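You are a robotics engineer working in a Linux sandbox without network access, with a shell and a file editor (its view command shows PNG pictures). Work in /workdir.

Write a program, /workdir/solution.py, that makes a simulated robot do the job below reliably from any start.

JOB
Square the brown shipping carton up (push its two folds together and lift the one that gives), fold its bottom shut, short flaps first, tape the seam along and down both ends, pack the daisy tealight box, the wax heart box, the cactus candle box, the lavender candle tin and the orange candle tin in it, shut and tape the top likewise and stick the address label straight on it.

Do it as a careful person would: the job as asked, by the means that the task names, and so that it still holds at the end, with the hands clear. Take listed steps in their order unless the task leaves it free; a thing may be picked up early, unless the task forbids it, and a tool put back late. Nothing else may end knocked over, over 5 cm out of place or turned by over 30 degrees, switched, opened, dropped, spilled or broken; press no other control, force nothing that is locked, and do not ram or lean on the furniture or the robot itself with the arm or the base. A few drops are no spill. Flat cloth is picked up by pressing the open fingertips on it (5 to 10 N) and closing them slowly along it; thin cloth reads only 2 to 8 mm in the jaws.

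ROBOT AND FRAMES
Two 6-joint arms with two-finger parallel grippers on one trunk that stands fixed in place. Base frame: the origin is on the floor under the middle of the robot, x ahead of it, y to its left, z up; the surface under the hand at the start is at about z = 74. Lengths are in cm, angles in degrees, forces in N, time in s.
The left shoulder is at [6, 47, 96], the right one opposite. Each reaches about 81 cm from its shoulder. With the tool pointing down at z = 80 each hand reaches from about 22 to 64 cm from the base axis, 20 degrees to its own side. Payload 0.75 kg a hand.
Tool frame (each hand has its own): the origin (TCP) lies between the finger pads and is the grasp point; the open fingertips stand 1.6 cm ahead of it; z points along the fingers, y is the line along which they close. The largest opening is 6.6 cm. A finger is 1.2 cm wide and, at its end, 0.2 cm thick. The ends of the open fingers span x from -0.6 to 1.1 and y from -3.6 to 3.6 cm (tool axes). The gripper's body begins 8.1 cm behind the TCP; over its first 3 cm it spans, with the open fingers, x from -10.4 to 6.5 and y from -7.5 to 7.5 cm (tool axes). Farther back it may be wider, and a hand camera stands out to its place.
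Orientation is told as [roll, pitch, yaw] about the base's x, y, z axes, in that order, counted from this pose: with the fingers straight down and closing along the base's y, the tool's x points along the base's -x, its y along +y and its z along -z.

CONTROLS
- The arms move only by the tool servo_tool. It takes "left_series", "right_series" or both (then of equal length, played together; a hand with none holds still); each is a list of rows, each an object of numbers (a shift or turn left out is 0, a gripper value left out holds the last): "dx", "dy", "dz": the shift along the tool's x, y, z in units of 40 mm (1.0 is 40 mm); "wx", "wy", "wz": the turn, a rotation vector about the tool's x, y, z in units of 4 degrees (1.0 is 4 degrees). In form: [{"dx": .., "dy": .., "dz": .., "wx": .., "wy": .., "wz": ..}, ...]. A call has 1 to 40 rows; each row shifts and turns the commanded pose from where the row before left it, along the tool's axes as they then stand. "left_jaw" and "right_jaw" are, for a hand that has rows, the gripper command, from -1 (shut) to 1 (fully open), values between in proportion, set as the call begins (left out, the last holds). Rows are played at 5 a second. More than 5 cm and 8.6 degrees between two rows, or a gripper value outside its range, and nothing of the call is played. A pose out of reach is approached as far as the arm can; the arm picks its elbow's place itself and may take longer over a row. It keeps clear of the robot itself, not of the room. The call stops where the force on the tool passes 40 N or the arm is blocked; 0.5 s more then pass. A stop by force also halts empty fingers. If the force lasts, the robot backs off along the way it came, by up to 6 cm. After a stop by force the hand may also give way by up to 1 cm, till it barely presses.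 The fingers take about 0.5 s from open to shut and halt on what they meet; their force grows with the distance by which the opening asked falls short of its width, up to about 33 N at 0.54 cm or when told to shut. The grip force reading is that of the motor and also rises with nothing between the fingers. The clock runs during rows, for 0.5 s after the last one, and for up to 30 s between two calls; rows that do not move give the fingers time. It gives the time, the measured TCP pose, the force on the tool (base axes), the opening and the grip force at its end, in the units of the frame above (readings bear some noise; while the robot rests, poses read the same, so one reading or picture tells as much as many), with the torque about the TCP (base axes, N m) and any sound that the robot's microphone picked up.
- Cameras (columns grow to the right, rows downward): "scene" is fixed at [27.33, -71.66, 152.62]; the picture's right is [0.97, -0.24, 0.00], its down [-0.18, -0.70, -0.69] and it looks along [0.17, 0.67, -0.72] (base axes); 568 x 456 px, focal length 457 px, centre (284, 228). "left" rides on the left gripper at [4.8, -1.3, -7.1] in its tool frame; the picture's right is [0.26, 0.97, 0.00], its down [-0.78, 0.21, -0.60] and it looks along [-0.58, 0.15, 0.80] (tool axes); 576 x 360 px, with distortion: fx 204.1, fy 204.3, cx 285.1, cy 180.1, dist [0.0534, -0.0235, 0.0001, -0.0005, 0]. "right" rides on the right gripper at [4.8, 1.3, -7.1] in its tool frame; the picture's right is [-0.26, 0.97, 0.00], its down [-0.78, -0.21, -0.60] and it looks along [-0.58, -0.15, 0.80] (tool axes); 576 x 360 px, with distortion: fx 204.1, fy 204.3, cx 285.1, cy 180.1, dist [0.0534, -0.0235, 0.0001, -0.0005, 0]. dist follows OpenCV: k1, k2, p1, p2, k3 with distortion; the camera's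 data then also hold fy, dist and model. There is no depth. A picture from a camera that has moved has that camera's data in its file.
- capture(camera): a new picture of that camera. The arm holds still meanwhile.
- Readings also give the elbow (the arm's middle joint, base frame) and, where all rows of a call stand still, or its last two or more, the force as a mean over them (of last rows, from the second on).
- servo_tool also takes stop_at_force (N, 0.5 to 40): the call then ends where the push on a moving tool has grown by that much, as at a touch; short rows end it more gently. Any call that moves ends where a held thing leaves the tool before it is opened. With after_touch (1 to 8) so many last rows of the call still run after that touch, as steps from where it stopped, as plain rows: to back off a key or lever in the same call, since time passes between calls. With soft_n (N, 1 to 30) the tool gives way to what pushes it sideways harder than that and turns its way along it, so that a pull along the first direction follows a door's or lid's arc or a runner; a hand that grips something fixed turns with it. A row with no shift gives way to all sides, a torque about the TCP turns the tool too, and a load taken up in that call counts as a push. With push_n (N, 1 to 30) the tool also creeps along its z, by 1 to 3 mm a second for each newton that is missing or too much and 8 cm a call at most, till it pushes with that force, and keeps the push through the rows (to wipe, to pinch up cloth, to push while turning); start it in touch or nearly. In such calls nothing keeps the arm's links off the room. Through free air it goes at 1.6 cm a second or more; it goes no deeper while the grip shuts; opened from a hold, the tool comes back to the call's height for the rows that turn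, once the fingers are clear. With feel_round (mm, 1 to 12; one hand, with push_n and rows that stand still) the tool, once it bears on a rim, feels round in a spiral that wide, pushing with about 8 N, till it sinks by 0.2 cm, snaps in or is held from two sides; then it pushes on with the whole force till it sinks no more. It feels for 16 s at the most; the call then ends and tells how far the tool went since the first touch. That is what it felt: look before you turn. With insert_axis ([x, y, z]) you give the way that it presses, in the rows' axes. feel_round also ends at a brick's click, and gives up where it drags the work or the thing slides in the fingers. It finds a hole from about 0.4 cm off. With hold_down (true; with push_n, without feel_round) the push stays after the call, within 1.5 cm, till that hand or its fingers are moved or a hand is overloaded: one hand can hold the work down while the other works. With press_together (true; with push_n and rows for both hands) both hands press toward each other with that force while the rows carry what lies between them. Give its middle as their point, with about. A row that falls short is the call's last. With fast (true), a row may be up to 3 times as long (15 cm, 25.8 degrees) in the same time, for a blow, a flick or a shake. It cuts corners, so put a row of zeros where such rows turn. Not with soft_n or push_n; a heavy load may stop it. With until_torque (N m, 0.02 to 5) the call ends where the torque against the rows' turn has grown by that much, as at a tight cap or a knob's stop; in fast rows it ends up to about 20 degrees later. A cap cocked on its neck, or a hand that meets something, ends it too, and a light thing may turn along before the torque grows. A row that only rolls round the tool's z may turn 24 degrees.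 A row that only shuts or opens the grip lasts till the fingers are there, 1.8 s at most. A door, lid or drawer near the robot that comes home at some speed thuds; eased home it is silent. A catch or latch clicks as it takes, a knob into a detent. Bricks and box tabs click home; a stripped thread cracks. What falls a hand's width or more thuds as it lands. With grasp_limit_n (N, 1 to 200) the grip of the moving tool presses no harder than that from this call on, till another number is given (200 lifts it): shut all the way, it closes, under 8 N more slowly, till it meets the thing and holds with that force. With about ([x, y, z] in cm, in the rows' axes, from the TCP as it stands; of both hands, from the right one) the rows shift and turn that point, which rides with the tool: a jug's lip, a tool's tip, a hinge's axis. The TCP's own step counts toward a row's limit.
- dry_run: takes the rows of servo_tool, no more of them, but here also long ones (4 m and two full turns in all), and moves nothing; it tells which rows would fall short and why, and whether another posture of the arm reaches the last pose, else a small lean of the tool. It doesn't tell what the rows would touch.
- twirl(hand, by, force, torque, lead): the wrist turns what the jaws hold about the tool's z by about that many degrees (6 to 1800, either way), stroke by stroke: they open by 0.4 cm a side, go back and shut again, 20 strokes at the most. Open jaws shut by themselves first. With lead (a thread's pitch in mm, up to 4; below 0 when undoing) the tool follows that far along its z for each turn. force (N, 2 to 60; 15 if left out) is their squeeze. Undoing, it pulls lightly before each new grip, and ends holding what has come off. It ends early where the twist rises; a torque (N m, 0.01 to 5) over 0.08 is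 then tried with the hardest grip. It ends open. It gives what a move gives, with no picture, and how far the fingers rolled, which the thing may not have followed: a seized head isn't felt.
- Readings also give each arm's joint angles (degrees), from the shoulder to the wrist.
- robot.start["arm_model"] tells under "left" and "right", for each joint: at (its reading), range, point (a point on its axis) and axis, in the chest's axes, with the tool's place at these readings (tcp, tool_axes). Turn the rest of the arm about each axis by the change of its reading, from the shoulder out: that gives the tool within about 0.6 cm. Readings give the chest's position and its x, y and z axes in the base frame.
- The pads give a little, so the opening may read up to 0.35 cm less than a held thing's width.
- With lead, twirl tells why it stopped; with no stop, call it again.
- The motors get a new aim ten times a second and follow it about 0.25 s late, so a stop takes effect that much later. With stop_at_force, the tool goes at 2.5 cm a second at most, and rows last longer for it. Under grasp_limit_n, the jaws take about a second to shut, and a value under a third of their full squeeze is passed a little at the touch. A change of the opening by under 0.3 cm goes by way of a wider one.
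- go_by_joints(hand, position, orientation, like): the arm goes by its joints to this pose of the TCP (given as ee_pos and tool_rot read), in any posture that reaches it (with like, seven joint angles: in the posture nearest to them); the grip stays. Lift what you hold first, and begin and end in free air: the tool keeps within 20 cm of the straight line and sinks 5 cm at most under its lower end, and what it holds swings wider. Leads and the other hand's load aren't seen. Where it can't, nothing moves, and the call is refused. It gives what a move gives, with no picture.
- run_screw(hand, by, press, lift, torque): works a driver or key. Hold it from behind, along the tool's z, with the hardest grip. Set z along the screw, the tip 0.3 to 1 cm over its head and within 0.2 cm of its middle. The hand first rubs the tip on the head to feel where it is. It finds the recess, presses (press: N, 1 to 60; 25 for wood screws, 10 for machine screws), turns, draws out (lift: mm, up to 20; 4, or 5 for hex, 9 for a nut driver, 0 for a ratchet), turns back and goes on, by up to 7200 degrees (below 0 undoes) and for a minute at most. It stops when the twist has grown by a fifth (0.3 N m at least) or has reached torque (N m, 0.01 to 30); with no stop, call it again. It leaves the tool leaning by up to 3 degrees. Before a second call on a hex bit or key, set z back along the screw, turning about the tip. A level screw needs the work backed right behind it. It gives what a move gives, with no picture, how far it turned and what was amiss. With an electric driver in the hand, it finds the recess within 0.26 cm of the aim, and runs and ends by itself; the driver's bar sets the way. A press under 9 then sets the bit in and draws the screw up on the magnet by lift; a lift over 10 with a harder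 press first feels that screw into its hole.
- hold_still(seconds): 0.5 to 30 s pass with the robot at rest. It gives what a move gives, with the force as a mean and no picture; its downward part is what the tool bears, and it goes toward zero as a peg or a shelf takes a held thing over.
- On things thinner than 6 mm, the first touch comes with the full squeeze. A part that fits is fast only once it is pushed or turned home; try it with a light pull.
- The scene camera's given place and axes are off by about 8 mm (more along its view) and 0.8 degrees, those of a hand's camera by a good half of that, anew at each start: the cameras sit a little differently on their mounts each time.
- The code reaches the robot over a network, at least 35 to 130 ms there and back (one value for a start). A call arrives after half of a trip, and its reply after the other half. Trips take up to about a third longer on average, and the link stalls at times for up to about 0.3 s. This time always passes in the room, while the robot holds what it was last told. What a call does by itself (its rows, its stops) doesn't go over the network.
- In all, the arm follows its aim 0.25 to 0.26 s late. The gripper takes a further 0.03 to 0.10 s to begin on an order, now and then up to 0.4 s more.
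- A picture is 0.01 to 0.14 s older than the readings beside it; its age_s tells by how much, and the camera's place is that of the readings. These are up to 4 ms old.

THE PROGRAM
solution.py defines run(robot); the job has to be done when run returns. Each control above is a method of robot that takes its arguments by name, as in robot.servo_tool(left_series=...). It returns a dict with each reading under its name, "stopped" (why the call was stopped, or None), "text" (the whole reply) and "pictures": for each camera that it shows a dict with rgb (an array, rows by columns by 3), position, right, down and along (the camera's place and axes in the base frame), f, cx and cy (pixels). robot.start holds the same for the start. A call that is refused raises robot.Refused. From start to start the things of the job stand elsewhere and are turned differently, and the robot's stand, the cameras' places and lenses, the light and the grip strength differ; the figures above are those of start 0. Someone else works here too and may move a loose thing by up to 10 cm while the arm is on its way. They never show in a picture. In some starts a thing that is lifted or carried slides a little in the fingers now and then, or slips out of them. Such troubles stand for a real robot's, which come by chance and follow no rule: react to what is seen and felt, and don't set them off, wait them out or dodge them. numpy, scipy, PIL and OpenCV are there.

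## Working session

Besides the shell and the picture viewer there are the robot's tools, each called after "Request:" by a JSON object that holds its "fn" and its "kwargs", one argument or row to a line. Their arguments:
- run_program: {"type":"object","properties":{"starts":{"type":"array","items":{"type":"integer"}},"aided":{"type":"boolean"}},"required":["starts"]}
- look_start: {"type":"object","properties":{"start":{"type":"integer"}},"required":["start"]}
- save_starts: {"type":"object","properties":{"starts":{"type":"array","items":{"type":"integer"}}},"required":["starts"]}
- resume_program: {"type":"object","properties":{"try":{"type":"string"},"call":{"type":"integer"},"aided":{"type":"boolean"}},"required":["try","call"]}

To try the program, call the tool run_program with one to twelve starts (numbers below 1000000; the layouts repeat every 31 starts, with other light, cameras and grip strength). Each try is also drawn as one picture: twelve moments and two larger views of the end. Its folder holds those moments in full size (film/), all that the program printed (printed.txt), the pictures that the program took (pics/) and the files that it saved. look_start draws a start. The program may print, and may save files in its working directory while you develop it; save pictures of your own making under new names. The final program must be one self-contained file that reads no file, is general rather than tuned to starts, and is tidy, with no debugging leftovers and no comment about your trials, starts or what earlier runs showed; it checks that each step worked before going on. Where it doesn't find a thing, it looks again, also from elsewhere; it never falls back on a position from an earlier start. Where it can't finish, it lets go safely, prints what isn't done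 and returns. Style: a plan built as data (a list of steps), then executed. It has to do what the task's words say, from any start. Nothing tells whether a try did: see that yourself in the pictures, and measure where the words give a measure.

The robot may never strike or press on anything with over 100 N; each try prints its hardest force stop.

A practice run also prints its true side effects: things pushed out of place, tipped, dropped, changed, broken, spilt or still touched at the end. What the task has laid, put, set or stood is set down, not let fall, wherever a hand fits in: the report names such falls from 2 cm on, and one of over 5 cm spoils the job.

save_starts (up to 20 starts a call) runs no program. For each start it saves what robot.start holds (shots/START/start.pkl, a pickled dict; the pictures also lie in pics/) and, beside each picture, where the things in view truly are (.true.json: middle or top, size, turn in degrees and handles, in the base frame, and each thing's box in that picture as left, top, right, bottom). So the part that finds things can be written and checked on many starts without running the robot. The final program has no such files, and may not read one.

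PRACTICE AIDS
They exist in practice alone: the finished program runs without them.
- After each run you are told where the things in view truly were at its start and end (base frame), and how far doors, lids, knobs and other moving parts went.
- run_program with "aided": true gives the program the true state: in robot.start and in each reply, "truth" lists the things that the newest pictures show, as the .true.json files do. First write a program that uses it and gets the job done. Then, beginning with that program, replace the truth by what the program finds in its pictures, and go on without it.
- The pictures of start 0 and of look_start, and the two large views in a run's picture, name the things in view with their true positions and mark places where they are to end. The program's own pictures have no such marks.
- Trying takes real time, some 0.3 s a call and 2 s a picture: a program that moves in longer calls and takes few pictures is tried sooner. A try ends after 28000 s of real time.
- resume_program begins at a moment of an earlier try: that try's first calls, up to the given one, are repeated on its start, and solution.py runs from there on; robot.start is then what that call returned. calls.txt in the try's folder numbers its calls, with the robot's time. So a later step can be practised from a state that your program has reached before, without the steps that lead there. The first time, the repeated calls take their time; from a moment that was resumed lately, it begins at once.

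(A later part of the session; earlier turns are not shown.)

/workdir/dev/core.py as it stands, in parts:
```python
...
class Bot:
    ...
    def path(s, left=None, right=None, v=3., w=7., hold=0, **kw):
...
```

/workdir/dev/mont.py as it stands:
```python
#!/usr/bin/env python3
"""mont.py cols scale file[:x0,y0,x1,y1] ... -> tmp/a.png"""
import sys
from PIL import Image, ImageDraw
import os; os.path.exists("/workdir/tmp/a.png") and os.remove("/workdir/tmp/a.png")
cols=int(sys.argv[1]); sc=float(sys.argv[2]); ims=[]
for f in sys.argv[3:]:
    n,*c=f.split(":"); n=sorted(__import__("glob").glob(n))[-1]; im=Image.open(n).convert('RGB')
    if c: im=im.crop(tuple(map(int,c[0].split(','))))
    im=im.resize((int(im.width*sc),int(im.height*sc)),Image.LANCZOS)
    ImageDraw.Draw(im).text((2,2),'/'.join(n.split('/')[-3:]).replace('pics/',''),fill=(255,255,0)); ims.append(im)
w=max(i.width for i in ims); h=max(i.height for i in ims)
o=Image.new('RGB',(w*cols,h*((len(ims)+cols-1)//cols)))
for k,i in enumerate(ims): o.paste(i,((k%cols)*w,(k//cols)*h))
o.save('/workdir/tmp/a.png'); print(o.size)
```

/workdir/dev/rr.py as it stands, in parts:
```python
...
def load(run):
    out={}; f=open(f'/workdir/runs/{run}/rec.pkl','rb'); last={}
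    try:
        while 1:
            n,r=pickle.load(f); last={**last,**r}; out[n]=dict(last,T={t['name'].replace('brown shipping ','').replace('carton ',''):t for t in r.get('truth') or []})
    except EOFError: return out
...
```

```bash
cd /workdir; cat src/i_goods.py; cat dev/harness.py
```

```text
# ---------------------------------------------------------------------------------------------------------------------
# Packing and labelling
# ---------------------------------------------------------------------------------------------------------------------

FLOOR = 0.65  # the height of the carton's floor above the table
ANY_LEAN = (0, 10, -10, 20, -20, 30, 40)


@dataclass
class Berth:
    """A good's place in the carton, and how the hand gets there between the walls."""
    landing: tuple      # x and y at which it comes down past the goods that are in already
    resting: tuple      # x and y at which it is set down
    heading: float      # toward which the fingers lean, from the carton's x
    leans: tuple        # of the fingers: the first for setting it down, any of them for picking it up
    shove: bool = False  # whether it is then pushed on to the end wall


def hover_over(job, arm, thing, hover, opening):
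    """Bring a hand to a pose near a thing, and measure the thing afresh from there."""
    job.body.travel(arm, hover, job.obstacles(), opening)
    views, expected = job.look(arm, scene=False), marks_on(thing.blocks())
    if not job.is_gone(thing, views):
        thing.pose = find_thing(job.screened(views, thing), thing, around(thing.pose.p, 3.6)) or thing.pose
        if cdist(marks_on(thing.blocks()), expected).min(1).max() < 1.6:
            return
    raise Trouble(f"the {thing.name} has been moved")


def release(job, arm, *way_out, opening=WIDE):
    job.body.set_jaws(arm, opening, 0.6)
    del job.held[arm]
    arm.load = arm.load[:0]
    job.body.move(arm, *way_out, speed=8)
    job.body.anchor(arm)


def leaning(headings, lean):
    """Attitudes with level jaws and the fingers leaning toward the headings."""
    return turn(Z, headings) @ turn(Y, -lean) @ POINTING_DOWN


def grasp_place(good, middles, attitudes):
    return middles + good.height / 2 * Z - attitudes @ vec(0.45, 0, 0.6)


def grasp_headings(good, yaw):
    return yaw + np.arange(0, 360, max(good.yaws.stop, 15))


def grasp_ease(job, arm, good, middles, attitudes):
    """How easily a hand comes down on a good, for stacks of places of the good and attitudes of the hand."""
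    places, obstacles = grasp_place(good, middles, attitudes), job.obstacles(good, TABLE_TOP)
    ease, q = job.body.ease(arm, places, attitudes, obstacles, WIDE)
    for height in (4.5, 9):
        fit = ease > 0
        ease[fit] = np.minimum(ease[fit], job.body.ease(arm, places[fit] + height * Z, attitudes[fit], obstacles, WIDE)[0])
    return np.minimum(ease, AMPLE) - np.abs(q[:, 5]) / 600


def best_grasp(job, arm, good, leans):
    """The ease, lean and attitude of the best grasp on a good where it stands."""
    options = [(lean, axes) for lean in leans for axes in leaning(grasp_headings(good, good.pose.yaw), lean)]
    leans, attitudes = map(np.array, zip(*options))
    ease = grasp_ease(job, arm, good, good.pose.p, attitudes)
    best = (ease - np.abs(leans) / 80).argmax()
    return ease[best], leans[best], attitudes[best]


def pick_up(job, arm, good, leans):
    """Take a good off the table; returns the lean at which it is held."""
    body = job.body
    e, lean, axes = best_grasp(job, arm, good, leans)
    log('   grasp', arm.name, good.name[:6], good.pose.p[:2].round(), round(e, 1), lean)
    hover_over(job, arm, good, Pose(grasp_place(good, good.pose.p, axes) + 9 * Z, axes), WIDE)
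    axes = min(leaning(grasp_headings(good, good.pose.yaw), lean), key=lambda option: angle_between(option, arm.pose.R))
    pose = Pose(grasp_place(good, good.pose.p, axes), axes)
    body.settle(arm, pose.shifted((good.height / 2 + 2) * Z), speed=8)
    job.confirm(good, arm)
    body.move(arm, pose, speed=2.5)
    dbg(job, ('good', good, arm, 'down', lean), False)
    if body.lag(arm)[2] > 0.8:
        raise Trouble(f"a finger has come down on the {good.name}")
    body.set_jaws(arm, 0, 0.6)
    if body.width(arm) < 3.5:
        body.set_jaws(arm, WIDE)
        raise Trouble(f"the hand has missed the {good.name}")
    job.held[arm], job.homes[good], arm.opening = good, [pose.shifted(7 * Z), pose], body.width(arm)
    corners = pose.local(marks_on(good.blocks())[::5])
    arm.load = np.c_[corners, np.full(len(corners), 0.3)]
    body.move(arm, pose.shifted(7 * Z), speed=8)
    body.anchor(arm)
    return lean


def shift_good(job, arm, good, merit):
    """Move a good to the best of the free spots on the table; merit rates stacks of middles and yaws like an ease."""
    body = job.body
    job.rest(body.other(arm))
    lean = best_grasp(job, arm, good, ANY_LEAN)[1]
    spots = lattice(np.arange(job.edge + 5, 62, 1.5), np.arange(-8, 28, 1.5), (good.pose.p[2],))
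    spots = spots[gap_to(job.obstacles(good, TABLE_TOP), spots[:, None], 0) > 3]
    middles, yaws = np.repeat(spots, 24, 0), np.tile(np.arange(0, 360, 15), len(spots))
    outline = marks_on(good.bulk)[::3] @ np.swapaxes(turn(Z, yaws), 1, 2)
    room = gap_to(job.obstacles(good, TABLE_TOP), middles[:, None] + outline, 0.5)
    ease = np.minimum(room, grasp_ease(job, arm, good, middles, leaning(yaws, lean)))
    middles, yaws, ease = (values[ease >= min(ease.max(), 0.2)] for values in (middles, yaws, ease))
    worth = merit(middles, yaws)
    best = (np.minimum(ease, worth) + 0.1 * (ease + worth)).argmax()
    log('   spot', middles[best], yaws[best], ease[best].round(1), worth[best].round(1))
    axes = leaning(yaws[best], pick_up(job, arm, good, (lean,)))
    pose = Pose(grasp_place(good, middles[best], axes), axes)
    body.travel(arm, pose.shifted(6 * Z), job.obstacles(good))
    body.move(arm, pose.shifted(1.5 * Z), pose, speed=4)
    good.pose = level(*middles[best], yaws[best])
    release(job, arm, pose.shifted(9 * Z))


def hand_over(job, good, leans):
    """With the left hand, move a good to where the right hand can take it."""
    def taking(middles, yaws):
        return np.max([grasp_ease(job, job.right, good, middles, leaning(yaws + swing, max(leans)))
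                       for swing in range(0, 360, max(good.yaws.stop, 45))], 0)

    job.rest(job.left)
    shift_good(job, job.left, good, taking)
    job.rest(job.left)


def make_room(job):
    """Move aside the goods that stand where the left hand will push the flat carton, or where the carton will stand."""
    zones = [Block(place_for(job, *place), (END + 2, HALF_WIDTH + 2.5, 9)) for place in (WORKING_PLACE, PACKING_PLACE)]
    zones.append(Block(place_for(job, *PACKING_PLACE), (END + 7, HALF_WIDTH + 9, 9)))
    if job.carton.flat:
        zones += room_for_squaring(squaring_place(job))
    for good in sorted(job.goods, key=lambda good: -good.pose.p[1]):
        def aside(middles, yaws):
            outline = middles[:, None] + marks_on(good.bulk)[::3] @ np.swapaxes(turn(Z, yaws), 1, 2)
            room = np.minimum(gap_to(zones, outline, 0), gap_to(job.obstacles(good, TABLE_TOP), outline, 1.5))
            return np.minimum(room, AMPLE) - np.abs(middles[:, 1] - 20) / 20

        if gap_to(zones, marks_on(good.blocks()), 0) < 0:
            job.rest(job.left, job.right)
            ease, arm = max(((best_grasp(job, arm, good, ANY_LEAN)[0], arm) for arm in job.body.arms),
                            key=lambda option: min(option[0], 0.5))
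            if ease > 0:
                shift_good(job, arm, good, aside)


def lower_in(job, good, berth, lean):
    """Lower the good in the right hand, which holds it at a lean, into the carton and set it down."""
    body, right, pose = job.body, job.right, job.carton.pose
    axes = leaning(pose.yaw + berth.heading, berth.leans[0])
    middle = TABLE + FLOOR + good.height + 2.5 * sin(abs(lean - berth.leans[0]))

    def over(spot, height):
        return Pose(grasp_place(good, vec(*pose(*spot, 0)[:2], middle + height), axes), axes)

    entry = (0, 0.7 * berth.landing[1])
    body.travel(right, over(entry, 13), job.obstacles(good))
    job.confirm_carton()
    body.move(right, over(entry, 6.5), speed=8)
    body.settle(right, over(berth.landing, 4.8), 0.25)
    body.move(right, over(berth.landing, 3), over(berth.resting, 2.8), over(berth.resting, 0), speed=3)
    dbg(job, ('good', good, right, 'in', 0))
    release(job, right, over(berth.resting, 2.5), opening=min(body.width(right) + 1, WIDE))
    good.pose = None
    job.packed.append(good)


def shove_to_end(job, good, spot):
    """Push a flat box that lies across the carton up to the end wall, to leave the middle free.

    The fingers rise on the way, which takes weight off the box, so that it does not drag the carton along.
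    """
    body, right, pose = job.body, job.right, job.carton.pose
    side, half_width = np.sign(spot[0]), good.bulk[0].half[1]
    inward, floor, begin = -side * pose.R[:, 0], TABLE + FLOOR - pose.p[2], abs(spot[0]) - half_width - 1.2
    points = [pose(side * x, spot[1], floor + z)
              for x, z in ((begin, 4), (begin, 0.5), (HALF_LENGTH - 2 * half_width - 0.3, 1.8))]
    options = ATTITUDES[(angle_between(ATTITUDES, right.pose.R) < 50) & (ATTITUDES[..., 2] @ inward < 0.1)]
    cost = angle_between(options, right.pose.R) / 100
    stages = [Stage(touching(point, inward, options), options, job.obstacles(TABLE_TOP, job.carton)
                    + job.carton.blocks()[:8], cost) for point in points]
    attitudes, e = choose_attitudes(right, stages, SHUT)
    log('   shove', round(e, 1))
    above, behind, home = (touch(point, inward, axes) for point, axes in zip(points, attitudes))
    body.set_jaws(right, SHUT)
    body.settle(right, above.pose, 0.3)
    body.move(right, behind, home)
    dbg(job, ('good', good, right, 'shoved', 0), False)
    body.move(right, above)


def pack(job, index, berth):
    body, right, good = job.body, job.right, job.goods[index]
    job.rest(job.left)
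    if best_grasp(job, right, good, berth.leans)[0] < 0.5:
        hand_over(job, good, berth.leans)
    lower_in(job, good, berth, pick_up(job, right, good, berth.leans))
    if berth.shove:
        shove_to_end(job, good, berth.resting)
    pose = job.carton.pose
    axes = leaning(pose.yaw + berth.heading, berth.leans[0])
    body.move(right, *(Pose(pose(0, 0.5 * berth.landing[1], z), axes) for z in (5, 14)), speed=8)
    body.anchor(right)
    views = job.screened(job.survey_carton(), good)
    pose = job.carton.pose
    floor = pose(lattice(np.arange(-10, 10.1), np.arange(-6, 6.1), (TABLE + FLOOR + good.height - pose.p[2],)))
    seen = find_thing(views, good, floor)
    log('   packed at', seen and pose.local(seen.p))
    dbg(job, ('good', good, right, 'truly', 0), False)


def take_label(job):
    """Pinch the label's free end with the left hand and draw it off the feeder."""
    body, left, feeder = job.body, job.left, job.feeder
    job.rest(job.right)
    job.face(left, feeder.pose.p, 12)
    job.find(feeder, job.look(left))
    options = feeder.pose.R @ np.array([axes_along(vec(cos(pitch), 0, -sin(pitch)), Z) for pitch in (35, 27, 20)])
    axes = options[np.minimum(left.comfort(*left.solve(feeder.pose(-5, 0, 1), options)), 1.2).argmax()]

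    def pinch(x, z):
        return fingertip_at(feeder.pose(x, 0, z), axes)

    body.travel(left, pinch(-7.5, 0.6), job.obstacles(), 3)
    body.settle(left, pinch(-6.7, 0.2))
    body.move(left, pinch(-3.9, -0.1), speed=3)
    body.set_jaws(left, 0, 0.8)
    body.move(left, pinch(-5, 1), pinch(-7, 4), pinch(-9, 9), speed=3)
    body.anchor(left)
    left.load = np.array([(0, 0, 5, 4), (0, 0, 9, 4)])
    dbg(job, 'label up')


def stick_label(job):
    """Lay the label along the carton beside the seam, far end first, and press it on with the right hand."""
    body, left, right, pose = job.body, job.left, job.right, job.carton.pose
    along, aside, far_end, free_length = pose.R[:, 0], 4.1, -5.0, 9.5
    laying = axes_along(-along - 0.85 * Z, Z)
    pressing = min((axes_along(0.7 * along - Z, side * pose.R[:, 1]) for side in SIDES),
                   key=lambda axes: abs(right.solve(pose(0, aside, TOP), axes)[0][5]))

    def dab(x, height=0.0, force=0.0):
        return touch(pose(x, aside, TOP + height), Z, pressing, force)

    body.travel(left, fingertip_at(pose(far_end + 5.2, aside, TOP + 11), laying), job.obstacles())
    body.travel(right, dab(far_end - 7, 4).pose, job.obstacles(), 4.5)
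    job.confirm_carton()
    dbg(job, 'label over', False)
    body.move(left, *(fingertip_at(pose(far_end + free_length * cos(angle), aside, TOP + free_length * sin(angle)), laying)
                      for angle in (55, 40, 25, 12, 4)), speed=3)
    body.move(right, dab(far_end + 1.7, 2), dab(far_end + 1.7), dab(far_end + 1.7, force=8))
    dbg(job, 'label laid')
    body.set_jaws(left, 1)
    left.load = left.load[:0]
    body.move(left, left.pose.shifted(4 * along + 1.5 * Z), speed=2)
    body.move(left, left.pose.shifted(9 * along + 5 * Z))
    for last, x in itertools.pairwise(far_end + vec(1.7, 4.4, 7.1, 9.8)):
        body.move(right, dab(last, 1.5), dab(x, 1.5), dab(x), dab(x, force=8))
    body.move(right, dab(x, 6))
    for arm in body.arms:
        body.anchor(arm)
    dbg(job, 'label done')




# ======================= development harness =======================
from scipy.optimize import least_squares
import pickle, json, os, sys, time, traceback, types
np.set_printoptions(precision=2, suppress=True, linewidth=200)
RESUME=None; UNTIL=99; FROM=None; HOOK=None; STOP_ON_TROUBLE=False
def log(*a):
    with open('log.txt','a') as f: print(*a,file=f)
class Spy:
    def __init__(s,robot): s.r=robot; s.start=robot.start; s.n=0; s.T={}; s.Refused=robot.Refused; s.note(robot.start)
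    def __getstate__(s): return {k:v for k,v in s.__dict__.items() if k not in('r','start','Refused')}
    def note(s,r):
        for t in r.get('truth') or []: s.T[t['name'].replace('brown shipping ','').replace('carton ','')]=dict(t,n=s.n)
        extra=[l[:250] for l in r.get('text','').split('\n') if l and not l.startswith(('left_','right_','clock','chest','left joints','right joints','truth','stops so far')) and l.replace('rip','').strip(' ,.')!='heard:']
        if extra and 'clock' in r and extra!=['heard: snap'] and not r.get('stopped'): log('  TEXT',s.n,extra)
        with open('rec.pkl','ab') as f: pickle.dump((s.n,{k:v for k,v in r.items() if k not in('pictures','text','arm_model')}),f)
        return r
    def servo_tool(s,**k): s.n+=1; return s.note(dict(s.r.servo_tool(**k),sent=(s.n,k)))
    def hold_still(s,**k): s.n+=1; return s.note(s.r.hold_still(**k))
    def capture(s,camera):
        s.n+=1
        r=s.note(s.r.capture(camera=camera)); p=r['pictures'][camera]; cv2.imwrite(f'c{s.n:03d}_{camera[0]}.png',p['rgb'][...,::-1])
        json.dump({k:(v.tolist() if hasattr(v,'tolist') else v) for k,v in p.items() if k!='rgb'},open(f'c{s.n:03d}_{camera[0]}.json','w')); return r
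class Pk(pickle.Pickler):
    def persistent_id(s,o): return o.__name__ if isinstance(o,(type,types.FunctionType)) and globals().get(o.__name__) is o and o.__module__==Pose.__module__ else None
class Un(pickle.Unpickler):
    def persistent_load(s,n): return globals()[n]
def mark(job,index):
    b=job.body; b.reading={k:v for k,v in b.reading.items() if k not in('pictures','truth')}
    with open(f'st{b.robot.n:03d}.pkl','wb') as f: Pk(f).dump((job,index))
    log(f'== mark {b.robot.n} t={b.reading.get("clock")} cpu={time.process_time():.0f} next {index}: {PLAN[index].what if index<len(PLAN) else "END"}')
def restore(robot,run,n):
    job,index=Un(open(f'/workdir/runs/{run}/st{n:03d}.pkl','rb')).load(); job.body.robot.r=robot; job.body.robot.Refused=robot.Refused
    for old,new in zip((job.gun,job.feeder,*job.goods),(tape_gun(),label_feeder(),*goods())): old.parts,old.bulk=new.parts,new.bulk
    for k,v in dict(held={},packed=[],calibrated=True,unexplored=[]).items(): job.__dict__.setdefault(k,v)
    return job,index
def tcarton(job):
    """truth in the frame of the believed carton"""
    T=job.body.robot.T; n=job.body.robot.n; o=''
    if job.carton and 'carton' in T and T['carton']['n']==n:
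        t=T['carton']; c=vec(*t['centre']); w=min((job.carton.wall(i).p for i in(2,3)),key=lambda p:np.linalg.norm(p-c))
        o+=f" d={((c-w)@turn(Z,job.carton.pose.yaw)).round(1)} dyaw={wrap(t['yaw']-job.carton.pose.yaw,180):.0f} tilt {t['tilt']}"
    T={k:t for k,t in T.items() if t['n']==n}
    o+=''.join(f" {k[0]}W {T[k]['now']:.0f}" for k in('left wall','right wall') if k in T)
    for e in('bottom','top'): o+=f' {e[0].upper()}:'+','.join(f"{T[f'{k} {e} flap']['now']:.0f}" if f'{k} {e} flap' in T else '?' for k in('left','right','front','back'))
    return o
def moved(job):
    t=job.body.robot.T.get('carton'); now=np.r_[t['centre'],t['yaw']/5]; last=getattr(job,'_last',now*0)
    if np.abs(now-last).max()<.45: return ''
    job._last=now; return tcarton(job).split(' tilt')[0]
def tgun(job,guess):
    t=job.body.robot.T.get('red tape gun')
    if not t or t['n']!=job.body.robot.n: return None
    c=vec(*t['centre']); h=vec(*t['handles'][0]); f=lambda x:from_rotvec(x)@guess.R
    x=least_squares(lambda x:np.r_[(f(x)@vec(9.33,1.78,0)-(c-h))/.05,(np.degrees(np.arccos(f(x)[2,2]))-t['tilt'])/.4*(t['tilt']>5),x*.05,(x@guess.R[:,0])*.7],np.zeros(3)).x
    return Pose(h,f(x))
def dbg(job,tag,picture=True):
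    b=job.body; T=b.robot.T
    if picture: b.robot.capture(camera='scene')
    o=f'#{b.robot.n} '
    if isinstance(tag,str): log(o+tag+tcarton(job),'lag',*(b.lag(a).round(1) for a in b.arms))
    elif tag[0]=='mark': log('   state'+tcarton(job)+tthings(job)*(tag[1]==2)); mark(job,tag[1])
    elif tag[0]=='trouble':
        log(o+'!!TROUBLE',str(tag[1]).split(': the force on')[0],'/'.join(f.name for f in traceback.extract_tb(tag[1].__traceback__)[1:]),tcarton(job))
        if STOP_ON_TROUBLE: raise KeyboardInterrupt
    elif tag[0]=='tape':
        g0=b.tool(job.right)@tag[1].inverse(); g=tgun(job,g0); P=job.carton.pose
        lean=lambda g:round(atan2(-g.R[:,0]@P.R[:,0],-g.R[2,0]))
        log(o+'tape',np.round(tag[2],1) if not isinstance(tag[2],str) else tag[2],'est',P.local(g0(ROLLER)).round(1),lean(g0),*(('true',P.local(g(ROLLER)).round(1),lean(g)) if g else ()),'rips',b.heard.count('rip'),'SNAP'*('snap' in b.heard),moved(job))
    elif tag[0]=='hang':
        tool=b.tool(job.right); g=tgun(job,tool@GUN_HANG.inverse())
        if g: d=GUN_HANG.inverse()@g.inverse()@tool; log(o+'hang',d.p.round(1),to_rotvec(d.R).round(),b.reading['right_finger_force'])
    elif tag[0]=='good':
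        _,good,arm,what,lean=tag; t=T.get(good.name)
        if t and t['n']==b.robot.n:
            c=vec(*t['centre']); log(o+what,good.name[:6],arm.name[0],lean,'in tool',b.tool(arm).local(c).round(1),'in carton',job.carton.pose.local(c).round(1),'yaw',round(wrap(t['yaw']-job.carton.pose.yaw,180)),'tilt',t['tilt'],'w',b.width(arm),'lag',b.lag(arm).round(1),moved(job))
        else: log(o+what,good.name[:6],arm.name[0],lean,'unseen','w',b.width(arm),'lag',b.lag(arm).round(1))
def tthings(job):
    T=job.body.robot.T; o=''
    for th,k in [(job.gun,'red tape gun'),(job.feeder,'address label')]+[(g,g.name) for g in job.goods]:
        if th.pose and k in T:
            t=T[k]; d=vec(*(t['handles'][0] if th is job.gun else t['centre']))-th.pose.p; dy=wrap(t['yaw']-th.pose.yaw,90)*(len(th.yaws)>1)
            if np.abs(d).max()>.35 or abs(dy)>3: o+=f' {th.name[:6]} {d.round(1)} {dy:.0f}'
    return o
def run(robot):
    t0=time.time(); globals()['print']=lambda *a,**k:__import__('builtins').print(*a,**k) if k else None
    try:
        if RESUME: job,first=restore(robot,*RESUME)
        else: job,first=Job(Spy(robot)),0
        if HOOK: HOOK(job)
        undone=execute(job,PLAN[:UNTIL],first if FROM is None else FROM)
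        log('FAILED '+undone[0].what if undone else 'FINISHED')
    except KeyboardInterrupt: pass
    except Exception as e: log('ABORT',repr(e),[(f.name,f.line[:70]) for f in traceback.extract_tb(e.__traceback__)[-4:]])
    log('wall',round(time.time()-t0),'cpu',round(time.process_time()))
```

```bash
cd /workdir; cat src/e_vision.py; cat dev/rr.py; cat dev/lg; cat dev/tr
```

```text
# ---------------------------------------------------------------------------------------------------------------------
# Seeing
# ---------------------------------------------------------------------------------------------------------------------

class Eye:
    """A camera, with what has been learned about how it sits on its mount and about its colour cast."""

    def __init__(self, name, arm=None):
        self.name, self.arm = name, arm
        self.mount_error = Pose()
        self.casts = []


class View:
    """One picture, white-balanced on its brightest parts."""

    def __init__(self, eye, picture, reading):
        self.eye = eye
        self.focal = vec(picture["f"], picture.get("fy", picture["f"]))
        self.centre = vec(picture["cx"], picture["cy"]) - 0.5
        self.distortion = picture.get("dist", (0, 0))[:2]
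        self.mount = Pose(picture["position"], axes_along(vec(*picture["along"]), vec(*picture["down"])))
        if eye.arm:
            self.joints = np.delete(reading[f"{eye.name}_joint angles"], 2)
            self.mount = Arm(eye.name).pose_at(self.joints).inverse() @ self.mount
        rgb = cv2.GaussianBlur(np.float32(picture["rgb"]), (0, 0), 0.7)
        some = rgb[::4, ::4].reshape(-1, 3)
        ranked = some[np.argsort(some.min(1))]
        white = np.median(ranked[int(0.86 * len(some)):int(0.96 * len(some))], 0) + 1
        eye.casts.append(white / white.mean())
        rgb /= np.median(eye.casts, 0) * max(white.mean(), 150)
        self.hue, self.saturation, self.value = cv2.split(cv2.cvtColor(rgb, cv2.COLOR_RGB2HSV))
        dark = np.float32(self.value < 0.48)
        blueness = cv2.blur((rgb[..., 2] - rgb[..., 0]) * dark, (7, 7)) / (cv2.blur(self.value * dark, (7, 7)) + 0.02)
        self.bluish = cv2.dilate(np.uint8(blueness > 0.06), np.ones((5, 5)))
        dull = np.uint8(dark * (cv2.blur(self.saturation * self.value, (3, 3)) < 0.04) * (1 - self.bluish))
        self.hidden = cv2.dilate(cv2.morphologyEx(dull, cv2.MORPH_OPEN, np.ones((4, 4))), np.ones((5, 5)))
        self.painted, self.screens = {}, []

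    def past(self, screens):
        """The same view, taking what lies behind some blocks as hidden."""
        view = copy.copy(self)
        view.screens = screens
        return view

    def in_sight(self, points):
        eye = self.pose.p
        return ~np.any([block.pierced(eye, points, 0.98) for block in self.screens], 0)

    @property
    def pose(self):
        arm = self.eye.arm
        carrier = arm.pose_at(self.joints + arm.zero_error) if arm else Pose()
        return carrier @ self.mount @ self.eye.mount_error

    def project(self, points):
        seen = self.pose.local(points)
        flat = seen[..., :2] / np.maximum(seen[..., 2:], 0.01)
        squared = np.minimum((flat ** 2).sum(-1, keepdims=True), 3.2)
        return self.centre + self.focal * flat * (1 + self.distortion[0] * squared + self.distortion[1] * squared ** 2)

    def share_of(self, paint):
        if paint not in self.painted:
            self.painted[paint] = cv2.GaussianBlur(np.float32(paint(self)), (0, 0), 0.8)
        return self.painted[paint]

    def votes(self, paint, points):
        """1 where points show in a colour, -1 where they do not, 0 where they are hidden or out of the picture."""
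        share = self.share_of(paint)
        ballot = np.where(self.hidden & (share < 0.5), 0, 2 * share - 1)
        return sample(ballot, self.project(points), order=0) * self.in_sight(points)


def sample(image, pixels, order=1, outside=0):
    return map_coordinates(image, [pixels[..., 1], pixels[..., 0]], order=order, cval=outside)


def core_of(blocks):
    """A few points spread through the inside of blocks."""
    return np.concatenate([block.pose(lattice(*((-0.8, 0, 0.8) if half > 1.7 else (0,) for half in block.half))
                                      * block.half) for block in blocks])


def search(views, parts, spots, yaws):
    """The pose, out of all spots and yaws, at which the parts of a thing show best in their colours."""
    promise = sum(view.votes(parts[0][1], spots) for view in views)
    spots = spots[(promise > 0) | (np.arange(len(spots)) == promise.argmax())]
    scores = np.zeros((len(yaws), len(spots)))
    for blocks, paint in parts:
        points = core_of(blocks)
        for view in views:
            for score, yaw in zip(scores, yaws):
                score += view.votes(paint, spots[:, None] + points @ turn(Z, yaw).T).mean(1)
    yaw, spot = np.unravel_index(scores.argmax(), scores.shape)
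    return level(*spots[spot], yaws[yaw])


@functools.lru_cache(maxsize=None)
def edge_marks(half):
    """Points along the edges of a block, and the directions of these edges."""
    points, directions = [], []
    for axis in np.flatnonzero(np.array(half) > 0.5):
        count = int(np.clip(3 * half[axis], 2, 14))
        ticks = [np.linspace(-1, 1, 2 * count + 1)[1::2] if other == axis else SIDES for other in range(3)]
        points.append(lattice(*ticks) * half)
        directions.append(np.tile(np.eye(3)[axis], (4 * count, 1)))
    return np.concatenate(points), np.concatenate(directions)


def marks_on(blocks):
    return np.concatenate([block.pose(edge_marks(block.half)[0]) for block in blocks])


class Outline:
    """The marks on the outline of some blocks in a view, each matched with the nearby edge of their colour."""

    def __init__(self, view, blocks, paint, reach):
        self.view, camera = view, view.pose
        points = marks_on(blocks)
        directions = np.concatenate([edge_marks(block.half)[1] @ block.pose.R.T for block in blocks])
        across = unit(np.cross(directions, points - camera.p))
        probes = points + vec(-0.6, -0.03, 0.03, 0.6)[:, None, None] * across
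        covered = np.any([block.pierced(camera.p, probes) for block in blocks], 0)
        outward = 1.0 * (covered[1] & ~covered[2:].any(0)) - (covered[2] & ~covered[:2].any(0))
        pixels = view.project(points)
        index = np.flatnonzero((outward != 0) & (sample(view.hidden, pixels, 0, 1) == 0) & view.in_sight(points))
        points, pixels = points[index], pixels[index]
        normals = unit((view.project(points + 0.01 * directions[index]) - pixels)[:, ::-1] * (1, -1))
        scales = ((view.project(points + 0.01 * (outward[:, None] * across)[index]) - pixels) * normals).sum(1) * 100
        normals, scales = normals * np.sign(scales)[:, None], np.abs(scales)
        steps = np.linspace(-1, 1, 41) * np.maximum(reach * scales, 3)[:, None]
        line = pixels[:, None] + steps[..., None] * normals[:, None]
        blur = (np.maximum(steps[:, -1] / 12, 1.8)[:, None] * normals)[:, None]
        drop = sample(view.share_of(paint), line - blur) - sample(view.share_of(paint), line + blur)
        drop *= sample(view.hidden, line + blur, 0, 1) == 0
        best = (drop * (1 - 0.4 * np.abs(np.linspace(-1, 1, 41)))).argmax(1)
        peak = np.maximum(drop - 0.3, 0) * (np.abs(steps - steps[np.arange(len(best)), best, None])
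                                            <= np.maximum(steps[:, -1:] / 8, 3))
        found = peak.max(1, initial=0) > 0.1
        edges = (line * peak[..., None]).sum(1)[found] / peak.sum(1)[found, None]
        self.expected = len(index)
        self.index, self.edges, self.gauge = index[found], edges, (normals / scales[:, None])[found]

    def misfit(self, marks):
        return ((self.view.project(marks[self.index]) - self.edges) * self.gauge).sum(1)


def refine(views, model, spread, reaches=(2, 1.2, 0.7, 0.5)):
    """Fit outlines to the pictures. model(x) gives painted parts; x is thought to lie within about spread of zero.

    Returns x, its remaining uncertainty, and the share of the visible outline that was found where it should be.
    """
    x, spread = np.zeros(len(spread)), vec(*spread)
    for reach in reaches:
        outlines = [[Outline(view, blocks, paint, reach) for view in views] for blocks, paint in model(x * spread)]

        def misfit(guess):
            marks = [marks_on(blocks) for blocks, _ in model(guess * spread)]
            return np.concatenate([outline.misfit(points) for part, points in zip(outlines, marks) for outline in part])

        errors = misfit(x)
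        slopes = np.array([(misfit(x + 0.01 * nudge) - errors) * 100 for nudge in np.eye(len(x))]).T
        step = np.zeros(len(x))
        for tolerance in reach * vec(1, 0.6, 0.4, 0.3, 0.3):
            weighted = slopes.T / (1 + ((errors + slopes @ step) / tolerance) ** 2) ** 2 / 0.3 ** 2
            certainty = weighted @ slopes + np.eye(len(x))
            step = -np.linalg.solve(certainty, weighted @ errors + x)
        x = x + step
    matched = (np.abs(misfit(x)) < 0.35).sum() / max(sum(outline.expected for part in outlines for outline in part), 12)
    return x * spread, np.sqrt(np.diag(np.linalg.inv(certainty))) * spread, matched


def nudged(pose, x):
    """A pose shifted on the table by x[0] and x[1] and turned by x[2]."""
    return Pose(pose.p + (x[0], x[1], 0), turn(Z, x[2]) @ pose.R)


def around(point, span, step=1.2):
    ticks = np.arange(-span, span + 0.01, step)
    return point + lattice(ticks, ticks, (0,))


def find_thing(views, thing, spots):
    """The pose of a thing that stands near one of the spots, or None."""
    rough = search(views, thing.parts, spots, thing.yaws)
    x, doubt, matched = refine(views, lambda x: [(placed(blocks, nudged(rough, x)), paint) for blocks, paint in thing.parts],
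                               (2, 2, 15 * (len(thing.yaws) > 1)))
    pose = nudged(rough, x)
    votes = [np.array([view.votes(paint, pose(core_of(blocks))) for view in views]) for blocks, paint in thing.parts]
    shown = np.mean([(part > 0).any(0).sum() / max(part.any(0).sum(), 0.6 * part.shape[1]) for part in votes])
    log('   find', thing.name[:6], pose.p[:2].round(1), round(pose.yaw), doubt, round(matched, 2), round(shown, 2))
    return pose if matched > 0.45 and doubt[:2].max() < 0.35 and shown > 0.7 else None


def fit_carton(views, carton, span):
    """How well a carton shows within a span of where it is expected, and its place, skew and flaps there."""
    pose = carton.pose
    if span:
        parts = [(carton.at(Pose(R=pose.R)).blocks(), CARD_BROWN)]
        pose = search(views, parts, around(pose.p, span, 1.5), range(-30, 31, 6)) @ Pose(R=pose.R)
    loose = max(carton.upper + carton.lower) < 60

    def shaped(x):
        return carton.at(nudged(pose, x), skew=carton.skew + x[3], upper=tuple(carton.upper + x[4:])).resting()

    flaps = [carton.standing * (2 if angle > 85 else 5) for angle in carton.upper]
    x, doubt, matched = refine(views, lambda x: [(shaped(x).blocks(), CARD_BROWN)],
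                               (2, 2, 6, 10 * (loose and carton.skew < 85), *flaps), (3, 2, 1.2, 0.7, 0.5))
    log('   carton', span, shaped(x).pose.p[:2].round(1), round(shaped(x).pose.yaw), round(shaped(x).skew), np.round(shaped(x).upper), doubt[:2].max().round(2), round(matched, 2))
    return matched * (doubt[:2].max() < 0.3 and doubt[2] < 1.5), shaped(x)


def other_shapes(carton):
    """How a carton that is still an open tube may have come to lie or stand."""
    if max(carton.upper + carton.lower) > 20:
        return []
    heading = level(*carton.pose.p, carton.pose.yaw)
    return [Carton(heading @ Pose(R=turn(X, roll)), skew).resting()
            for roll, skews in ((-90, (88, 72, 50, 25, 0)), (0, (22, 0))) for skew in skews]


def find_carton(views, carton):
    """The carton as the views show it, or None. If it is not as expected, other places and shapes are tried."""
    fits = [fit_carton(views, carton, 0)]
    if fits[0][0] < 0.7:
        fits += [fit_carton(views, shape, 15) for shape in (carton, *other_shapes(carton))]
    matched, found = max(fits, key=lambda fit: fit[0])
    return found if matched > 0.55 else None


def find_table_edge(view):
    """The x at which the bright table top begins."""
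    ticks = np.arange(12, 42, 0.25)
    pixels = view.project(lattice(ticks, np.arange(-45, 25, 1.5), (TABLE,))).reshape(len(ticks), -1, 2)
    rise = np.clip(np.diff(sample(view.share_of(paper), pixels, outside=1), axis=0), 0, None).mean(1)
    return ticks[np.convolve(rise, np.ones(3), "same").argmax()]


def calibrate(eyes, views, carton):
    """Fit the errors of cameras and arms so that all views agree on the carton; returns it and the share matched."""
    panels = carton.at(Pose(R=carton.pose.R)).blocks()
    spread = [3, 3, 5]
    for eye in eyes:
        spread += [0.45] * 3 + [0.4] * 3 + [0.8, 0.5, 0.5, 3, 3, 3, 0.8, 0.8, 0.3] if eye.arm else [0.8, 0.8, 1.2] + [0.8] * 3

    def model(x):
        rest = x[3:]
        for eye in eyes:
            eye.mount_error, rest = Pose(rest[:3], from_rotvec(rest[3:6])), rest[6:]
            if eye.arm:
                eye.arm.zero_error, eye.arm.base_error, rest = rest[:6], rest[6:9], rest[9:]
        return [(placed(panels, nudged(Pose(carton.pose.p), x)), CARD_BROWN)]

    x, _, matched = refine(views, model, spread, (4, 3, 2, 1.2, 0.7, 0.5))
    return carton.at(nudged(carton.pose, x)), matched


"""offline helpers: load(run) -> dict n->reading ; job_at(run,n)"""
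import sys,os,glob,pickle; sys.dont_write_bytecode=True
os.makedirs('/workdir/tmp/off',exist_ok=True); os.chdir('/workdir/tmp/off')
for f in sorted(glob.glob('/workdir/src/*.py'))+['/workdir/dev/harness.py']: exec(compile(open(f).read(),f,'exec'))
log=print
def load(run):
    out={}; f=open(f'/workdir/runs/{run}/rec.pkl','rb'); last={}
    try:
        while 1:
            n,r=pickle.load(f); last={**last,**r}; out[n]=dict(last,T={t['name'].replace('brown shipping ','').replace('carton ',''):t for t in r.get('truth') or []})
    except EOFError: return out
class Dummy: Refused=KeyError
def job_at(run,n=None):
    n=n or int(sorted(glob.glob(f'/workdir/runs/{run}/st*.pkl'))[-1][-7:-4]); return restore(Dummy(),run,n)[0]
def view(job,run,n,R=None):
    f=glob.glob(f'/workdir/runs/{run}/c{n:03d}_?.png')[0]; eye={'s':job.scene,'l':job.eyes[job.left],'r':job.eyes[job.right]}[f[-5]]
    return View(eye,dict(json.load(open(f[:-3]+'json')),rgb=cv2.imread(f)[...,::-1]),(R or load(run))[n])
def draw(v,parts,size=300,reach=.6):
    hsv=cv2.merge([v.hue,v.saturation,v.value]); im=np.clip(cv2.cvtColor(hsv,cv2.COLOR_HSV2BGR)*215,0,255)
    m=np.dstack([v.hidden*120.,v.share_of(parts[0][1])*255,v.share_of(parts[0][1])*255]); P=np.concatenate([v.project(marks_on(b)) for b,_ in parts])
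    P=np.clip(P,0,im.shape[1::-1]); c=(P.min(0)+P.max(0))/2; k=size/((P.max(0)-P.min(0)).max()*1.2+20); A=np.c_[np.eye(2)*k,size/2-c*k]
    im,m=[cv2.warpAffine(np.uint8(i),A,(size,size)) for i in(im,m)]
    for b,p in parts:
        o=Outline(v,b,p,reach)
        for q in v.project(marks_on(b)): cv2.circle(im,tuple(np.int32(np.clip(q*k+A[:,2],-9,9999)).tolist()),0,(255,0,0),-1)
        for q in o.edges: cv2.circle(m,tuple(np.int32(q*k+A[:,2]).tolist()),1,(0,0,255),-1)
    return np.hstack([im,m])
def sheet(ims,cols=3):
    ims=ims+[ims[0]*0]*(-len(ims)%cols); cv2.imwrite('/workdir/tmp/a.png',np.vstack([np.hstack(ims[i:i+cols]) for i in range(0,len(ims),cols)]))
#!/bin/bash
# dev/lg [runprefix] [from-step] : logs of a run
cd /workdir; p=${1:-$(basename $(dev/last) | cut -c1-3)}
for d in runs/$p*; do echo "#### $d"; sed -n "/next ${2:-0}:/,\$p" $d/log.txt > /tmp/lg.txt; [ -s /tmp/lg.txt ] || cp $d/log.txt /tmp/lg.txt; sed 's/  */ /g; s/\[ /[/g; s/ \]/]/g; s/-0\([], ]\)/0\1/g; s/\.\([] ]\)/\1/g' /tmp/lg.txt | cut -c1-${W:-200} | tail -${N:-200}; done
#!/bin/bash
# dev/tr [run] : troubles only, with the step they happened in
cd /workdir; N=9999 W=${W:-210} dev/lg $1 | awk '/^== mark/{s=$3" "$4" step "$7} /####|FAILED|FINISHED|ABORT|^wall/{print} /TROUBLE|TEXT/{print "  ["s"] "$0}'
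```

```bash
cd /workdir; grep -n "tape\|TROUBLE\|mark" runs/076_start9/log.txt | sed -n '/next 21/,$p' | cut -c1-200 | head -60; ls runs/076_start9 | grep -v "^c[0-9]\|^st" 
```

```text
199:== mark 511 t=1074.2 cpu=53 next 21: tape the top
201:   find tape g [ 46.8 -63.2] 3 [0.12 0.06 0.43] 0.97 1.0
207:#528 tape ready est [-14.7  -0.7   0.7] -59 true [-14.9  -0.2   0.6] -58 rips 0   d=[-0.4  0.2 -0. ] dyaw=-0
208:#529 tape [-12.4   0.7 -90.  -58.    4.    0.    0. ] est [-13.5  -0.7   1.7] -58 true [-13.7  -0.2   1.4] -57 rips 1  
209:#530 tape [-11.6   5.2   0.  -22.    7.    2.    0. ] est [-11.3  -0.4   6.7] -22 true [-11.4   0.8   6.5] -22 rips 2  
210:#531 tape [ -8.6   5.2   0.  -15.    9.    0.7   0. ] est [-9.2 -0.4  6.6] -14 true [-9.2  0.9  6.4] -14 rips 1  
211:#532 tape [ -5.3   5.2   0.  -15.    9.    0.7   0. ] est [-5.9 -0.3  6.5] -14 true [-5.7  1.   6.6] -15 rips 1  
212:#533 tape [ -2.    5.2   0.  -15.    9.    0.7   0. ] est [-2.7 -0.5  6.6] -14 true [-2.6  1.1  6.4] -14 rips 1  
214:#539 tape [  1.2   5.2   0.  -15.    9.    0.7   0. ] est [ 0.5 -0.5  6.5] -14 true [0.8 1.2 6.4] -15 rips 1  
215:#540 tape [  4.4   5.2   0.  -15.    9.    0.7   0. ] est [ 3.8 -0.3  6.5] -14 true [3.8 1.3 6.4] -14 rips 1  
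216:#541 tape [  7.6   5.2   0.  -15.    9.    0.7   0. ] est [ 6.9 -0.3  6.5] -14 true [7.  1.3 6.4] -14 rips 1  
217:#542 tape [ 10.6   5.2   0.  -15.    9.    0.7   0. ] est [ 9.9 -0.3  6.5] -14 true [10.1  1.2  6.4] -15 rips 1  
218:#544 tape [12.6  2.6 90.  66.   0.   0.   0. ] est [13.6 -0.9  3.1] 66 true [13.4  0.9  2.8] 65 rips 0  
219:#545 tape [12.4  2.6 90.  66.   5.   0.   0. ] est [12.8 -0.6  3.4] 67 true [13.4  1.   1.7] 62 rips 1  
221:#546 tape [12.4  0.  90.  65.   6.5  0.7  0. ] est [12.4 -0.7  0.8] 67 true [13.3  0.9 -1.1] 60 rips 2 SNAP 
222:#549 !!TROUBLE the tape has parted tape_seam/roll  d=[-0.4  0.2 -0. ] dyaw=-0 tilt 90 lW 90 rW 90 B:?,?,?,? T:90,90,90,90
225:   find tape g [ 47.4 -63.4] 3 [0.07 0.08 0.5 ] 0.95 1.0
234:== mark 589 t=1248.7 cpu=58 next 21: tape the top
236:   find tape g [ 47.4 -63.4] 3 [0.11 0.07 0.45] 0.97 1.0
242:#609 tape ready est [-15.1  -0.7   1.4] -58 true [-15.2  -0.3   1.4] -58 rips 0  
243:#610 tape [-12.4   0.7 -90.  -58.    4.    0.    0. ] est [-13.5  -0.9   1.7] -58 true [-13.8   0.    1.3] -57 rips 1  
244:#611 tape [-11.6   5.2   0.  -22.    7.    2.    0. ] est [-11.3  -0.7   6.5] -22 true [-11.1   0.9   6.4] -23 rips 2  
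245:#612 tape [ -8.6   5.2   0.  -15.    9.    0.7   0. ] est [-8.9 -0.4  6.5] -14 true [-8.9  1.3  6.4] -15 rips 1  
246:#613 tape [ -5.3   5.2   0.  -15.    9.    0.7   0. ] est [-5.9 -0.6  6.5] -14 true [-5.7  1.3  6.4] -15 rips 1  
247:#614 tape [ -2.    5.2   0.  -15.    9.    0.7   0. ] est [-2.4 -0.5  6.5] -14 true [-2.2  1.3  6.4] -15 rips 1  
249:#619 tape [  1.2   5.2   0.  -15.    9.    0.7   0. ] est [ 0.8 -0.4  6.4] -14 true [0.9 1.3 6.4] -15 rips 1  
250:#620 tape [  4.4   5.2   0.  -15.    9.    0.7   0. ] est [ 3.8 -0.5  6.4] -14 true [4.1 1.3 6.4] -15 rips 1  
251:#621 tape [  7.6   5.2   0.  -15.    9.    0.7   0. ] est [ 7.  -0.4  6.5] -14 true [7.1 1.4 6.3] -15 rips 1  
252:#622 tape [ 10.6   5.2   0.  -15.    9.    0.7   0. ] est [10.1 -0.3  6.5] -14 true [10.3  1.5  6.5] -15 rips 1  
253:#624 tape [12.6  2.6 90.  66.   0.   0.   0. ] est [13.5 -0.9  2.9] 66 true [13.4  1.2  2.3] 64 rips 1  
254:#625 tape [12.4  2.6 90.  66.   5.   0.   0. ] est [12.6 -0.6  3.2] 67 true [13.4  2.   1.5] 62 rips 1  
255:#626 tape [12.4  0.  90.  65.   6.5  0.7  0. ] est [12.  -0.8  0.7] 67 true [13.6  3.  -1.5] 59 rips 0  
257:#628 tape [12.4  0.  90.  50.   4.5  1. ] est [11.5 -0.7  0.7] 53 true [13.7  3.3 -1. ] 44 rips 0 SNAP 
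259:== mark 630 t=1341.5 cpu=60 next 22: put the tape gun back
260:   find tape g [ 48.1 -64.1] 4 [0.07 0.05 0.33] 0.96 1.0
262:== mark 637 t=1360.4 cpu=61 next 23: check the top's tape
265:== mark 643 t=1370.2 cpu=62 next 24: take the address label
269:== mark 653 t=1394.3 cpu=62 next 25: stick the address label on
275:== mark 669 t=1432.4 cpu=63 next 26: take the hands clear
277:== mark 671 t=1443.1 cpu=63 next 27: END
calls.txt
film
film.png
log.txt
pics
printed.txt
rec.pkl
solution.py
```

```bash
cd /workdir; ls start0 start0/pics; ls tmp | head -80; python3 - <<'E'
import json
t=json.load(open('/workdir/shots/0/pics/000_scene.true.json')) if __import__('os').path.exists('/workdir/shots/0/pics/000_scene.true.json') else None
print([x['name'] for x in (t if isinstance(t,list) else t.get('things',t))])
E
ls runs/076_start9/film; cat runs/076_start9/printed.txt | head
```

```text
start0:
pics

start0/pics:
000_left.json
000_left.png
000_right.json
000_right.png
000_scene.json
000_scene.png
a.png
b.png
cal.pkl
cal11.pkl
cal25.pkl
col.py
fr.py
g.py
g1.py
k.py
k2.py
k3.py
lag.py
lag2.py
lay.py
m.py
m1.txt
m2.txt
m3.txt
m4.txt
mock
off
q.py
t.py
t1.py
t2.py
t3.py
t4.py
t5.py
t6.py
t7.py
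t8.py
tab.py
top.py
vt.py
['brown shipping carton', 'daisy tealight box', 'brown shipping carton inside', 'wax heart box', 'cactus candle box', 'lavender candle tin', 'orange candle tin', 'address label', 'brown shipping carton left bottom flap', 'brown shipping carton front bottom flap', 'brown shipping carton left wall', 'label feeder', 'brown shipping carton left top flap', 'brown shipping carton front top flap', 'brown shipping carton back bottom flap', 'brown shipping carton back wall']
00_0s.png
01_200s.png
02_506s.png
03_706s.png
04_861s.png
05_1015s.png
06_1066s.png
07_1203s.png
08_1240s.png
09_1332s.png
10_1416s.png
11_1443s.png
```

View /workdir/runs/076_start23/film.png

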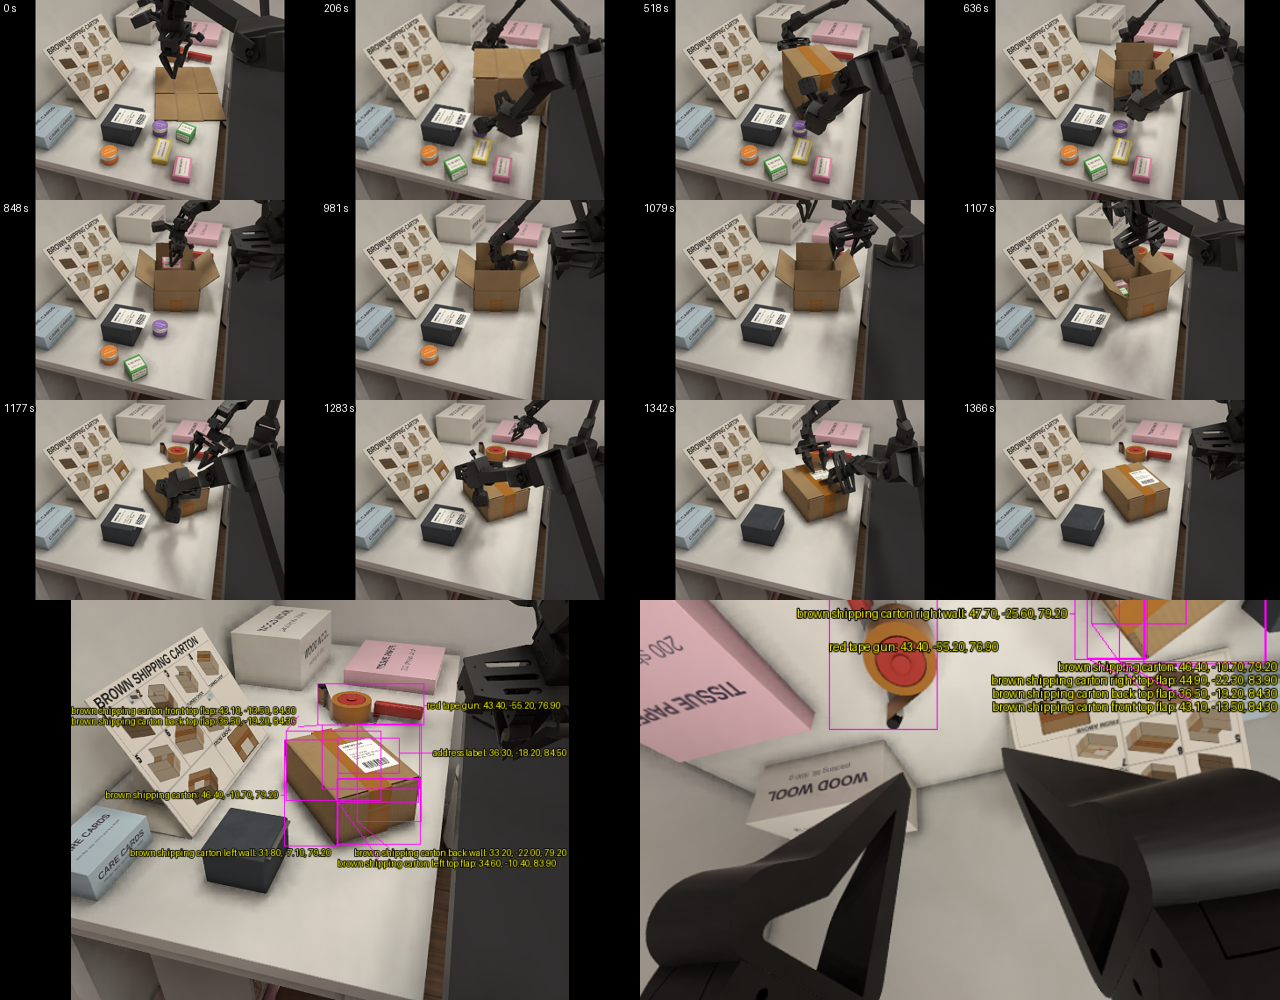

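```bash
cd /workdir; ls runs | head -70 | tr '\n' ' '; grep -il "leaflet" runs/0[0-3]*/solution.py | head; ls dev
```

```text
002_start1 004_start23 005_start23 006_start11 007_start11 008_start11 009_start11 011_start11 011_start25 012_start11 012_start25 013_start11 014_start11 015_start11 016_start11 017_start11 018_start11 019_start11 020_start11 021_start11 022_start11 023_start11 024_start11 025_start11 026_start11 027_start11 028_start11 029_start11 030_start11 031_start11 032_start11 032_start25 033_start11 034_start11 035_start11 036_start11 037_start11 038_start11 039_start11 040_start11 041_start11 042_start11 043_start11 044_start11 045_start11 046_start11 047_start0 047_start11 048_start0 049_start0 050_start0 050_start11 051_start13 051_start22 051_start5 051_start9 052_start0 052_start22 053_start0 054_start0 055_start0 056_start0 057_start0 058_start0 059_start0 060_start0 061_start0 062_start0 063_start18 063_start21 b
cal1.py
cal2.py
cal3.py
calls.py
camu.py
core.py
core2.py
e1.py
e10.py
e11.py
e12.py
e13.py
e2.py
e3.py
e4.py
e5.py
e6.py
e7.py
e8.py
e9.py
ed.py
gunrec.py
harness.py
harness_old.py
last
lg
lib0.py
mk
mock.py
mock2.py
mock3.py
mont.py
rr.py
steps.py
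tr
x1.py
x2.py
x3.py
x4.py
x5.py
```

```bash
cd /workdir; ls runs/002_start1/* runs/004_start23/* runs/005_start23/* | head -80; ls pics | head -20
```

```text
runs/004_start23/calls.txt
runs/004_start23/film.png
runs/004_start23/printed.txt
runs/004_start23/solution.py
runs/005_start23/calls.txt
runs/005_start23/film.png
runs/005_start23/printed.txt
runs/005_start23/solution.py

runs/002_start1/pics:
000_left.json
000_left.png
000_right.json
000_right.png
000_scene.json
000_scene.png

runs/004_start23/film:
00_0s.png
01_6s.png
02_6s.png
03_9s.png
04_15s.png
05_15s.png
06_22s.png
07_22s.png
08_27s.png
09_29s.png
10_29s.png
11_29s.png

runs/004_start23/pics:
000_left.json
000_left.png
000_right.json
000_right.png
000_scene.json
000_scene.png
008_right.json
008_right.png
009_scene.json
009_scene.png
011_right.json
011_right.png
013_right.json
013_right.png
016_right.json
016_right.png
020_right.json
020_right.png
024_right.json
024_right.png
026_right.json
026_right.png
027_scene.json
027_scene.png

runs/005_start23/film:
00_0s.png
01_6s.png
02_11s.png
03_11s.png
04_18s.png
05_24s.png
06_29s.png
07_35s.png
08_42s.png
09_42s.png
10_47s.png
11_49s.png

runs/005_start23/pics:
000_left.json
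000_left.png
000_right.json
000_right.png
000_scene.json
000_scene.png
006_right.json
006_right.png
```

```bash
cd /workdir; python3 dev/mont.py 2 1.2 runs/005_start23/pics/006_right.png runs/004_start23/pics/0{13,16,20,24,26}_right.png; ls runs/005_start23/pics | tr '\n' ' '
```

```text
(1382, 1296)
000_left.json 000_left.png 000_right.json 000_right.png 000_scene.json 000_scene.png 006_right.json 006_right.png 010_right.json 010_right.png 015_right.json 015_right.png 020_right.json 020_right.png 024_right.json 024_right.png 030_right.json 030_right.png 035_right.json 035_right.png 039_right.json 039_right.png 044_right.json 044_right.png 049_right.json 049_right.png 
```

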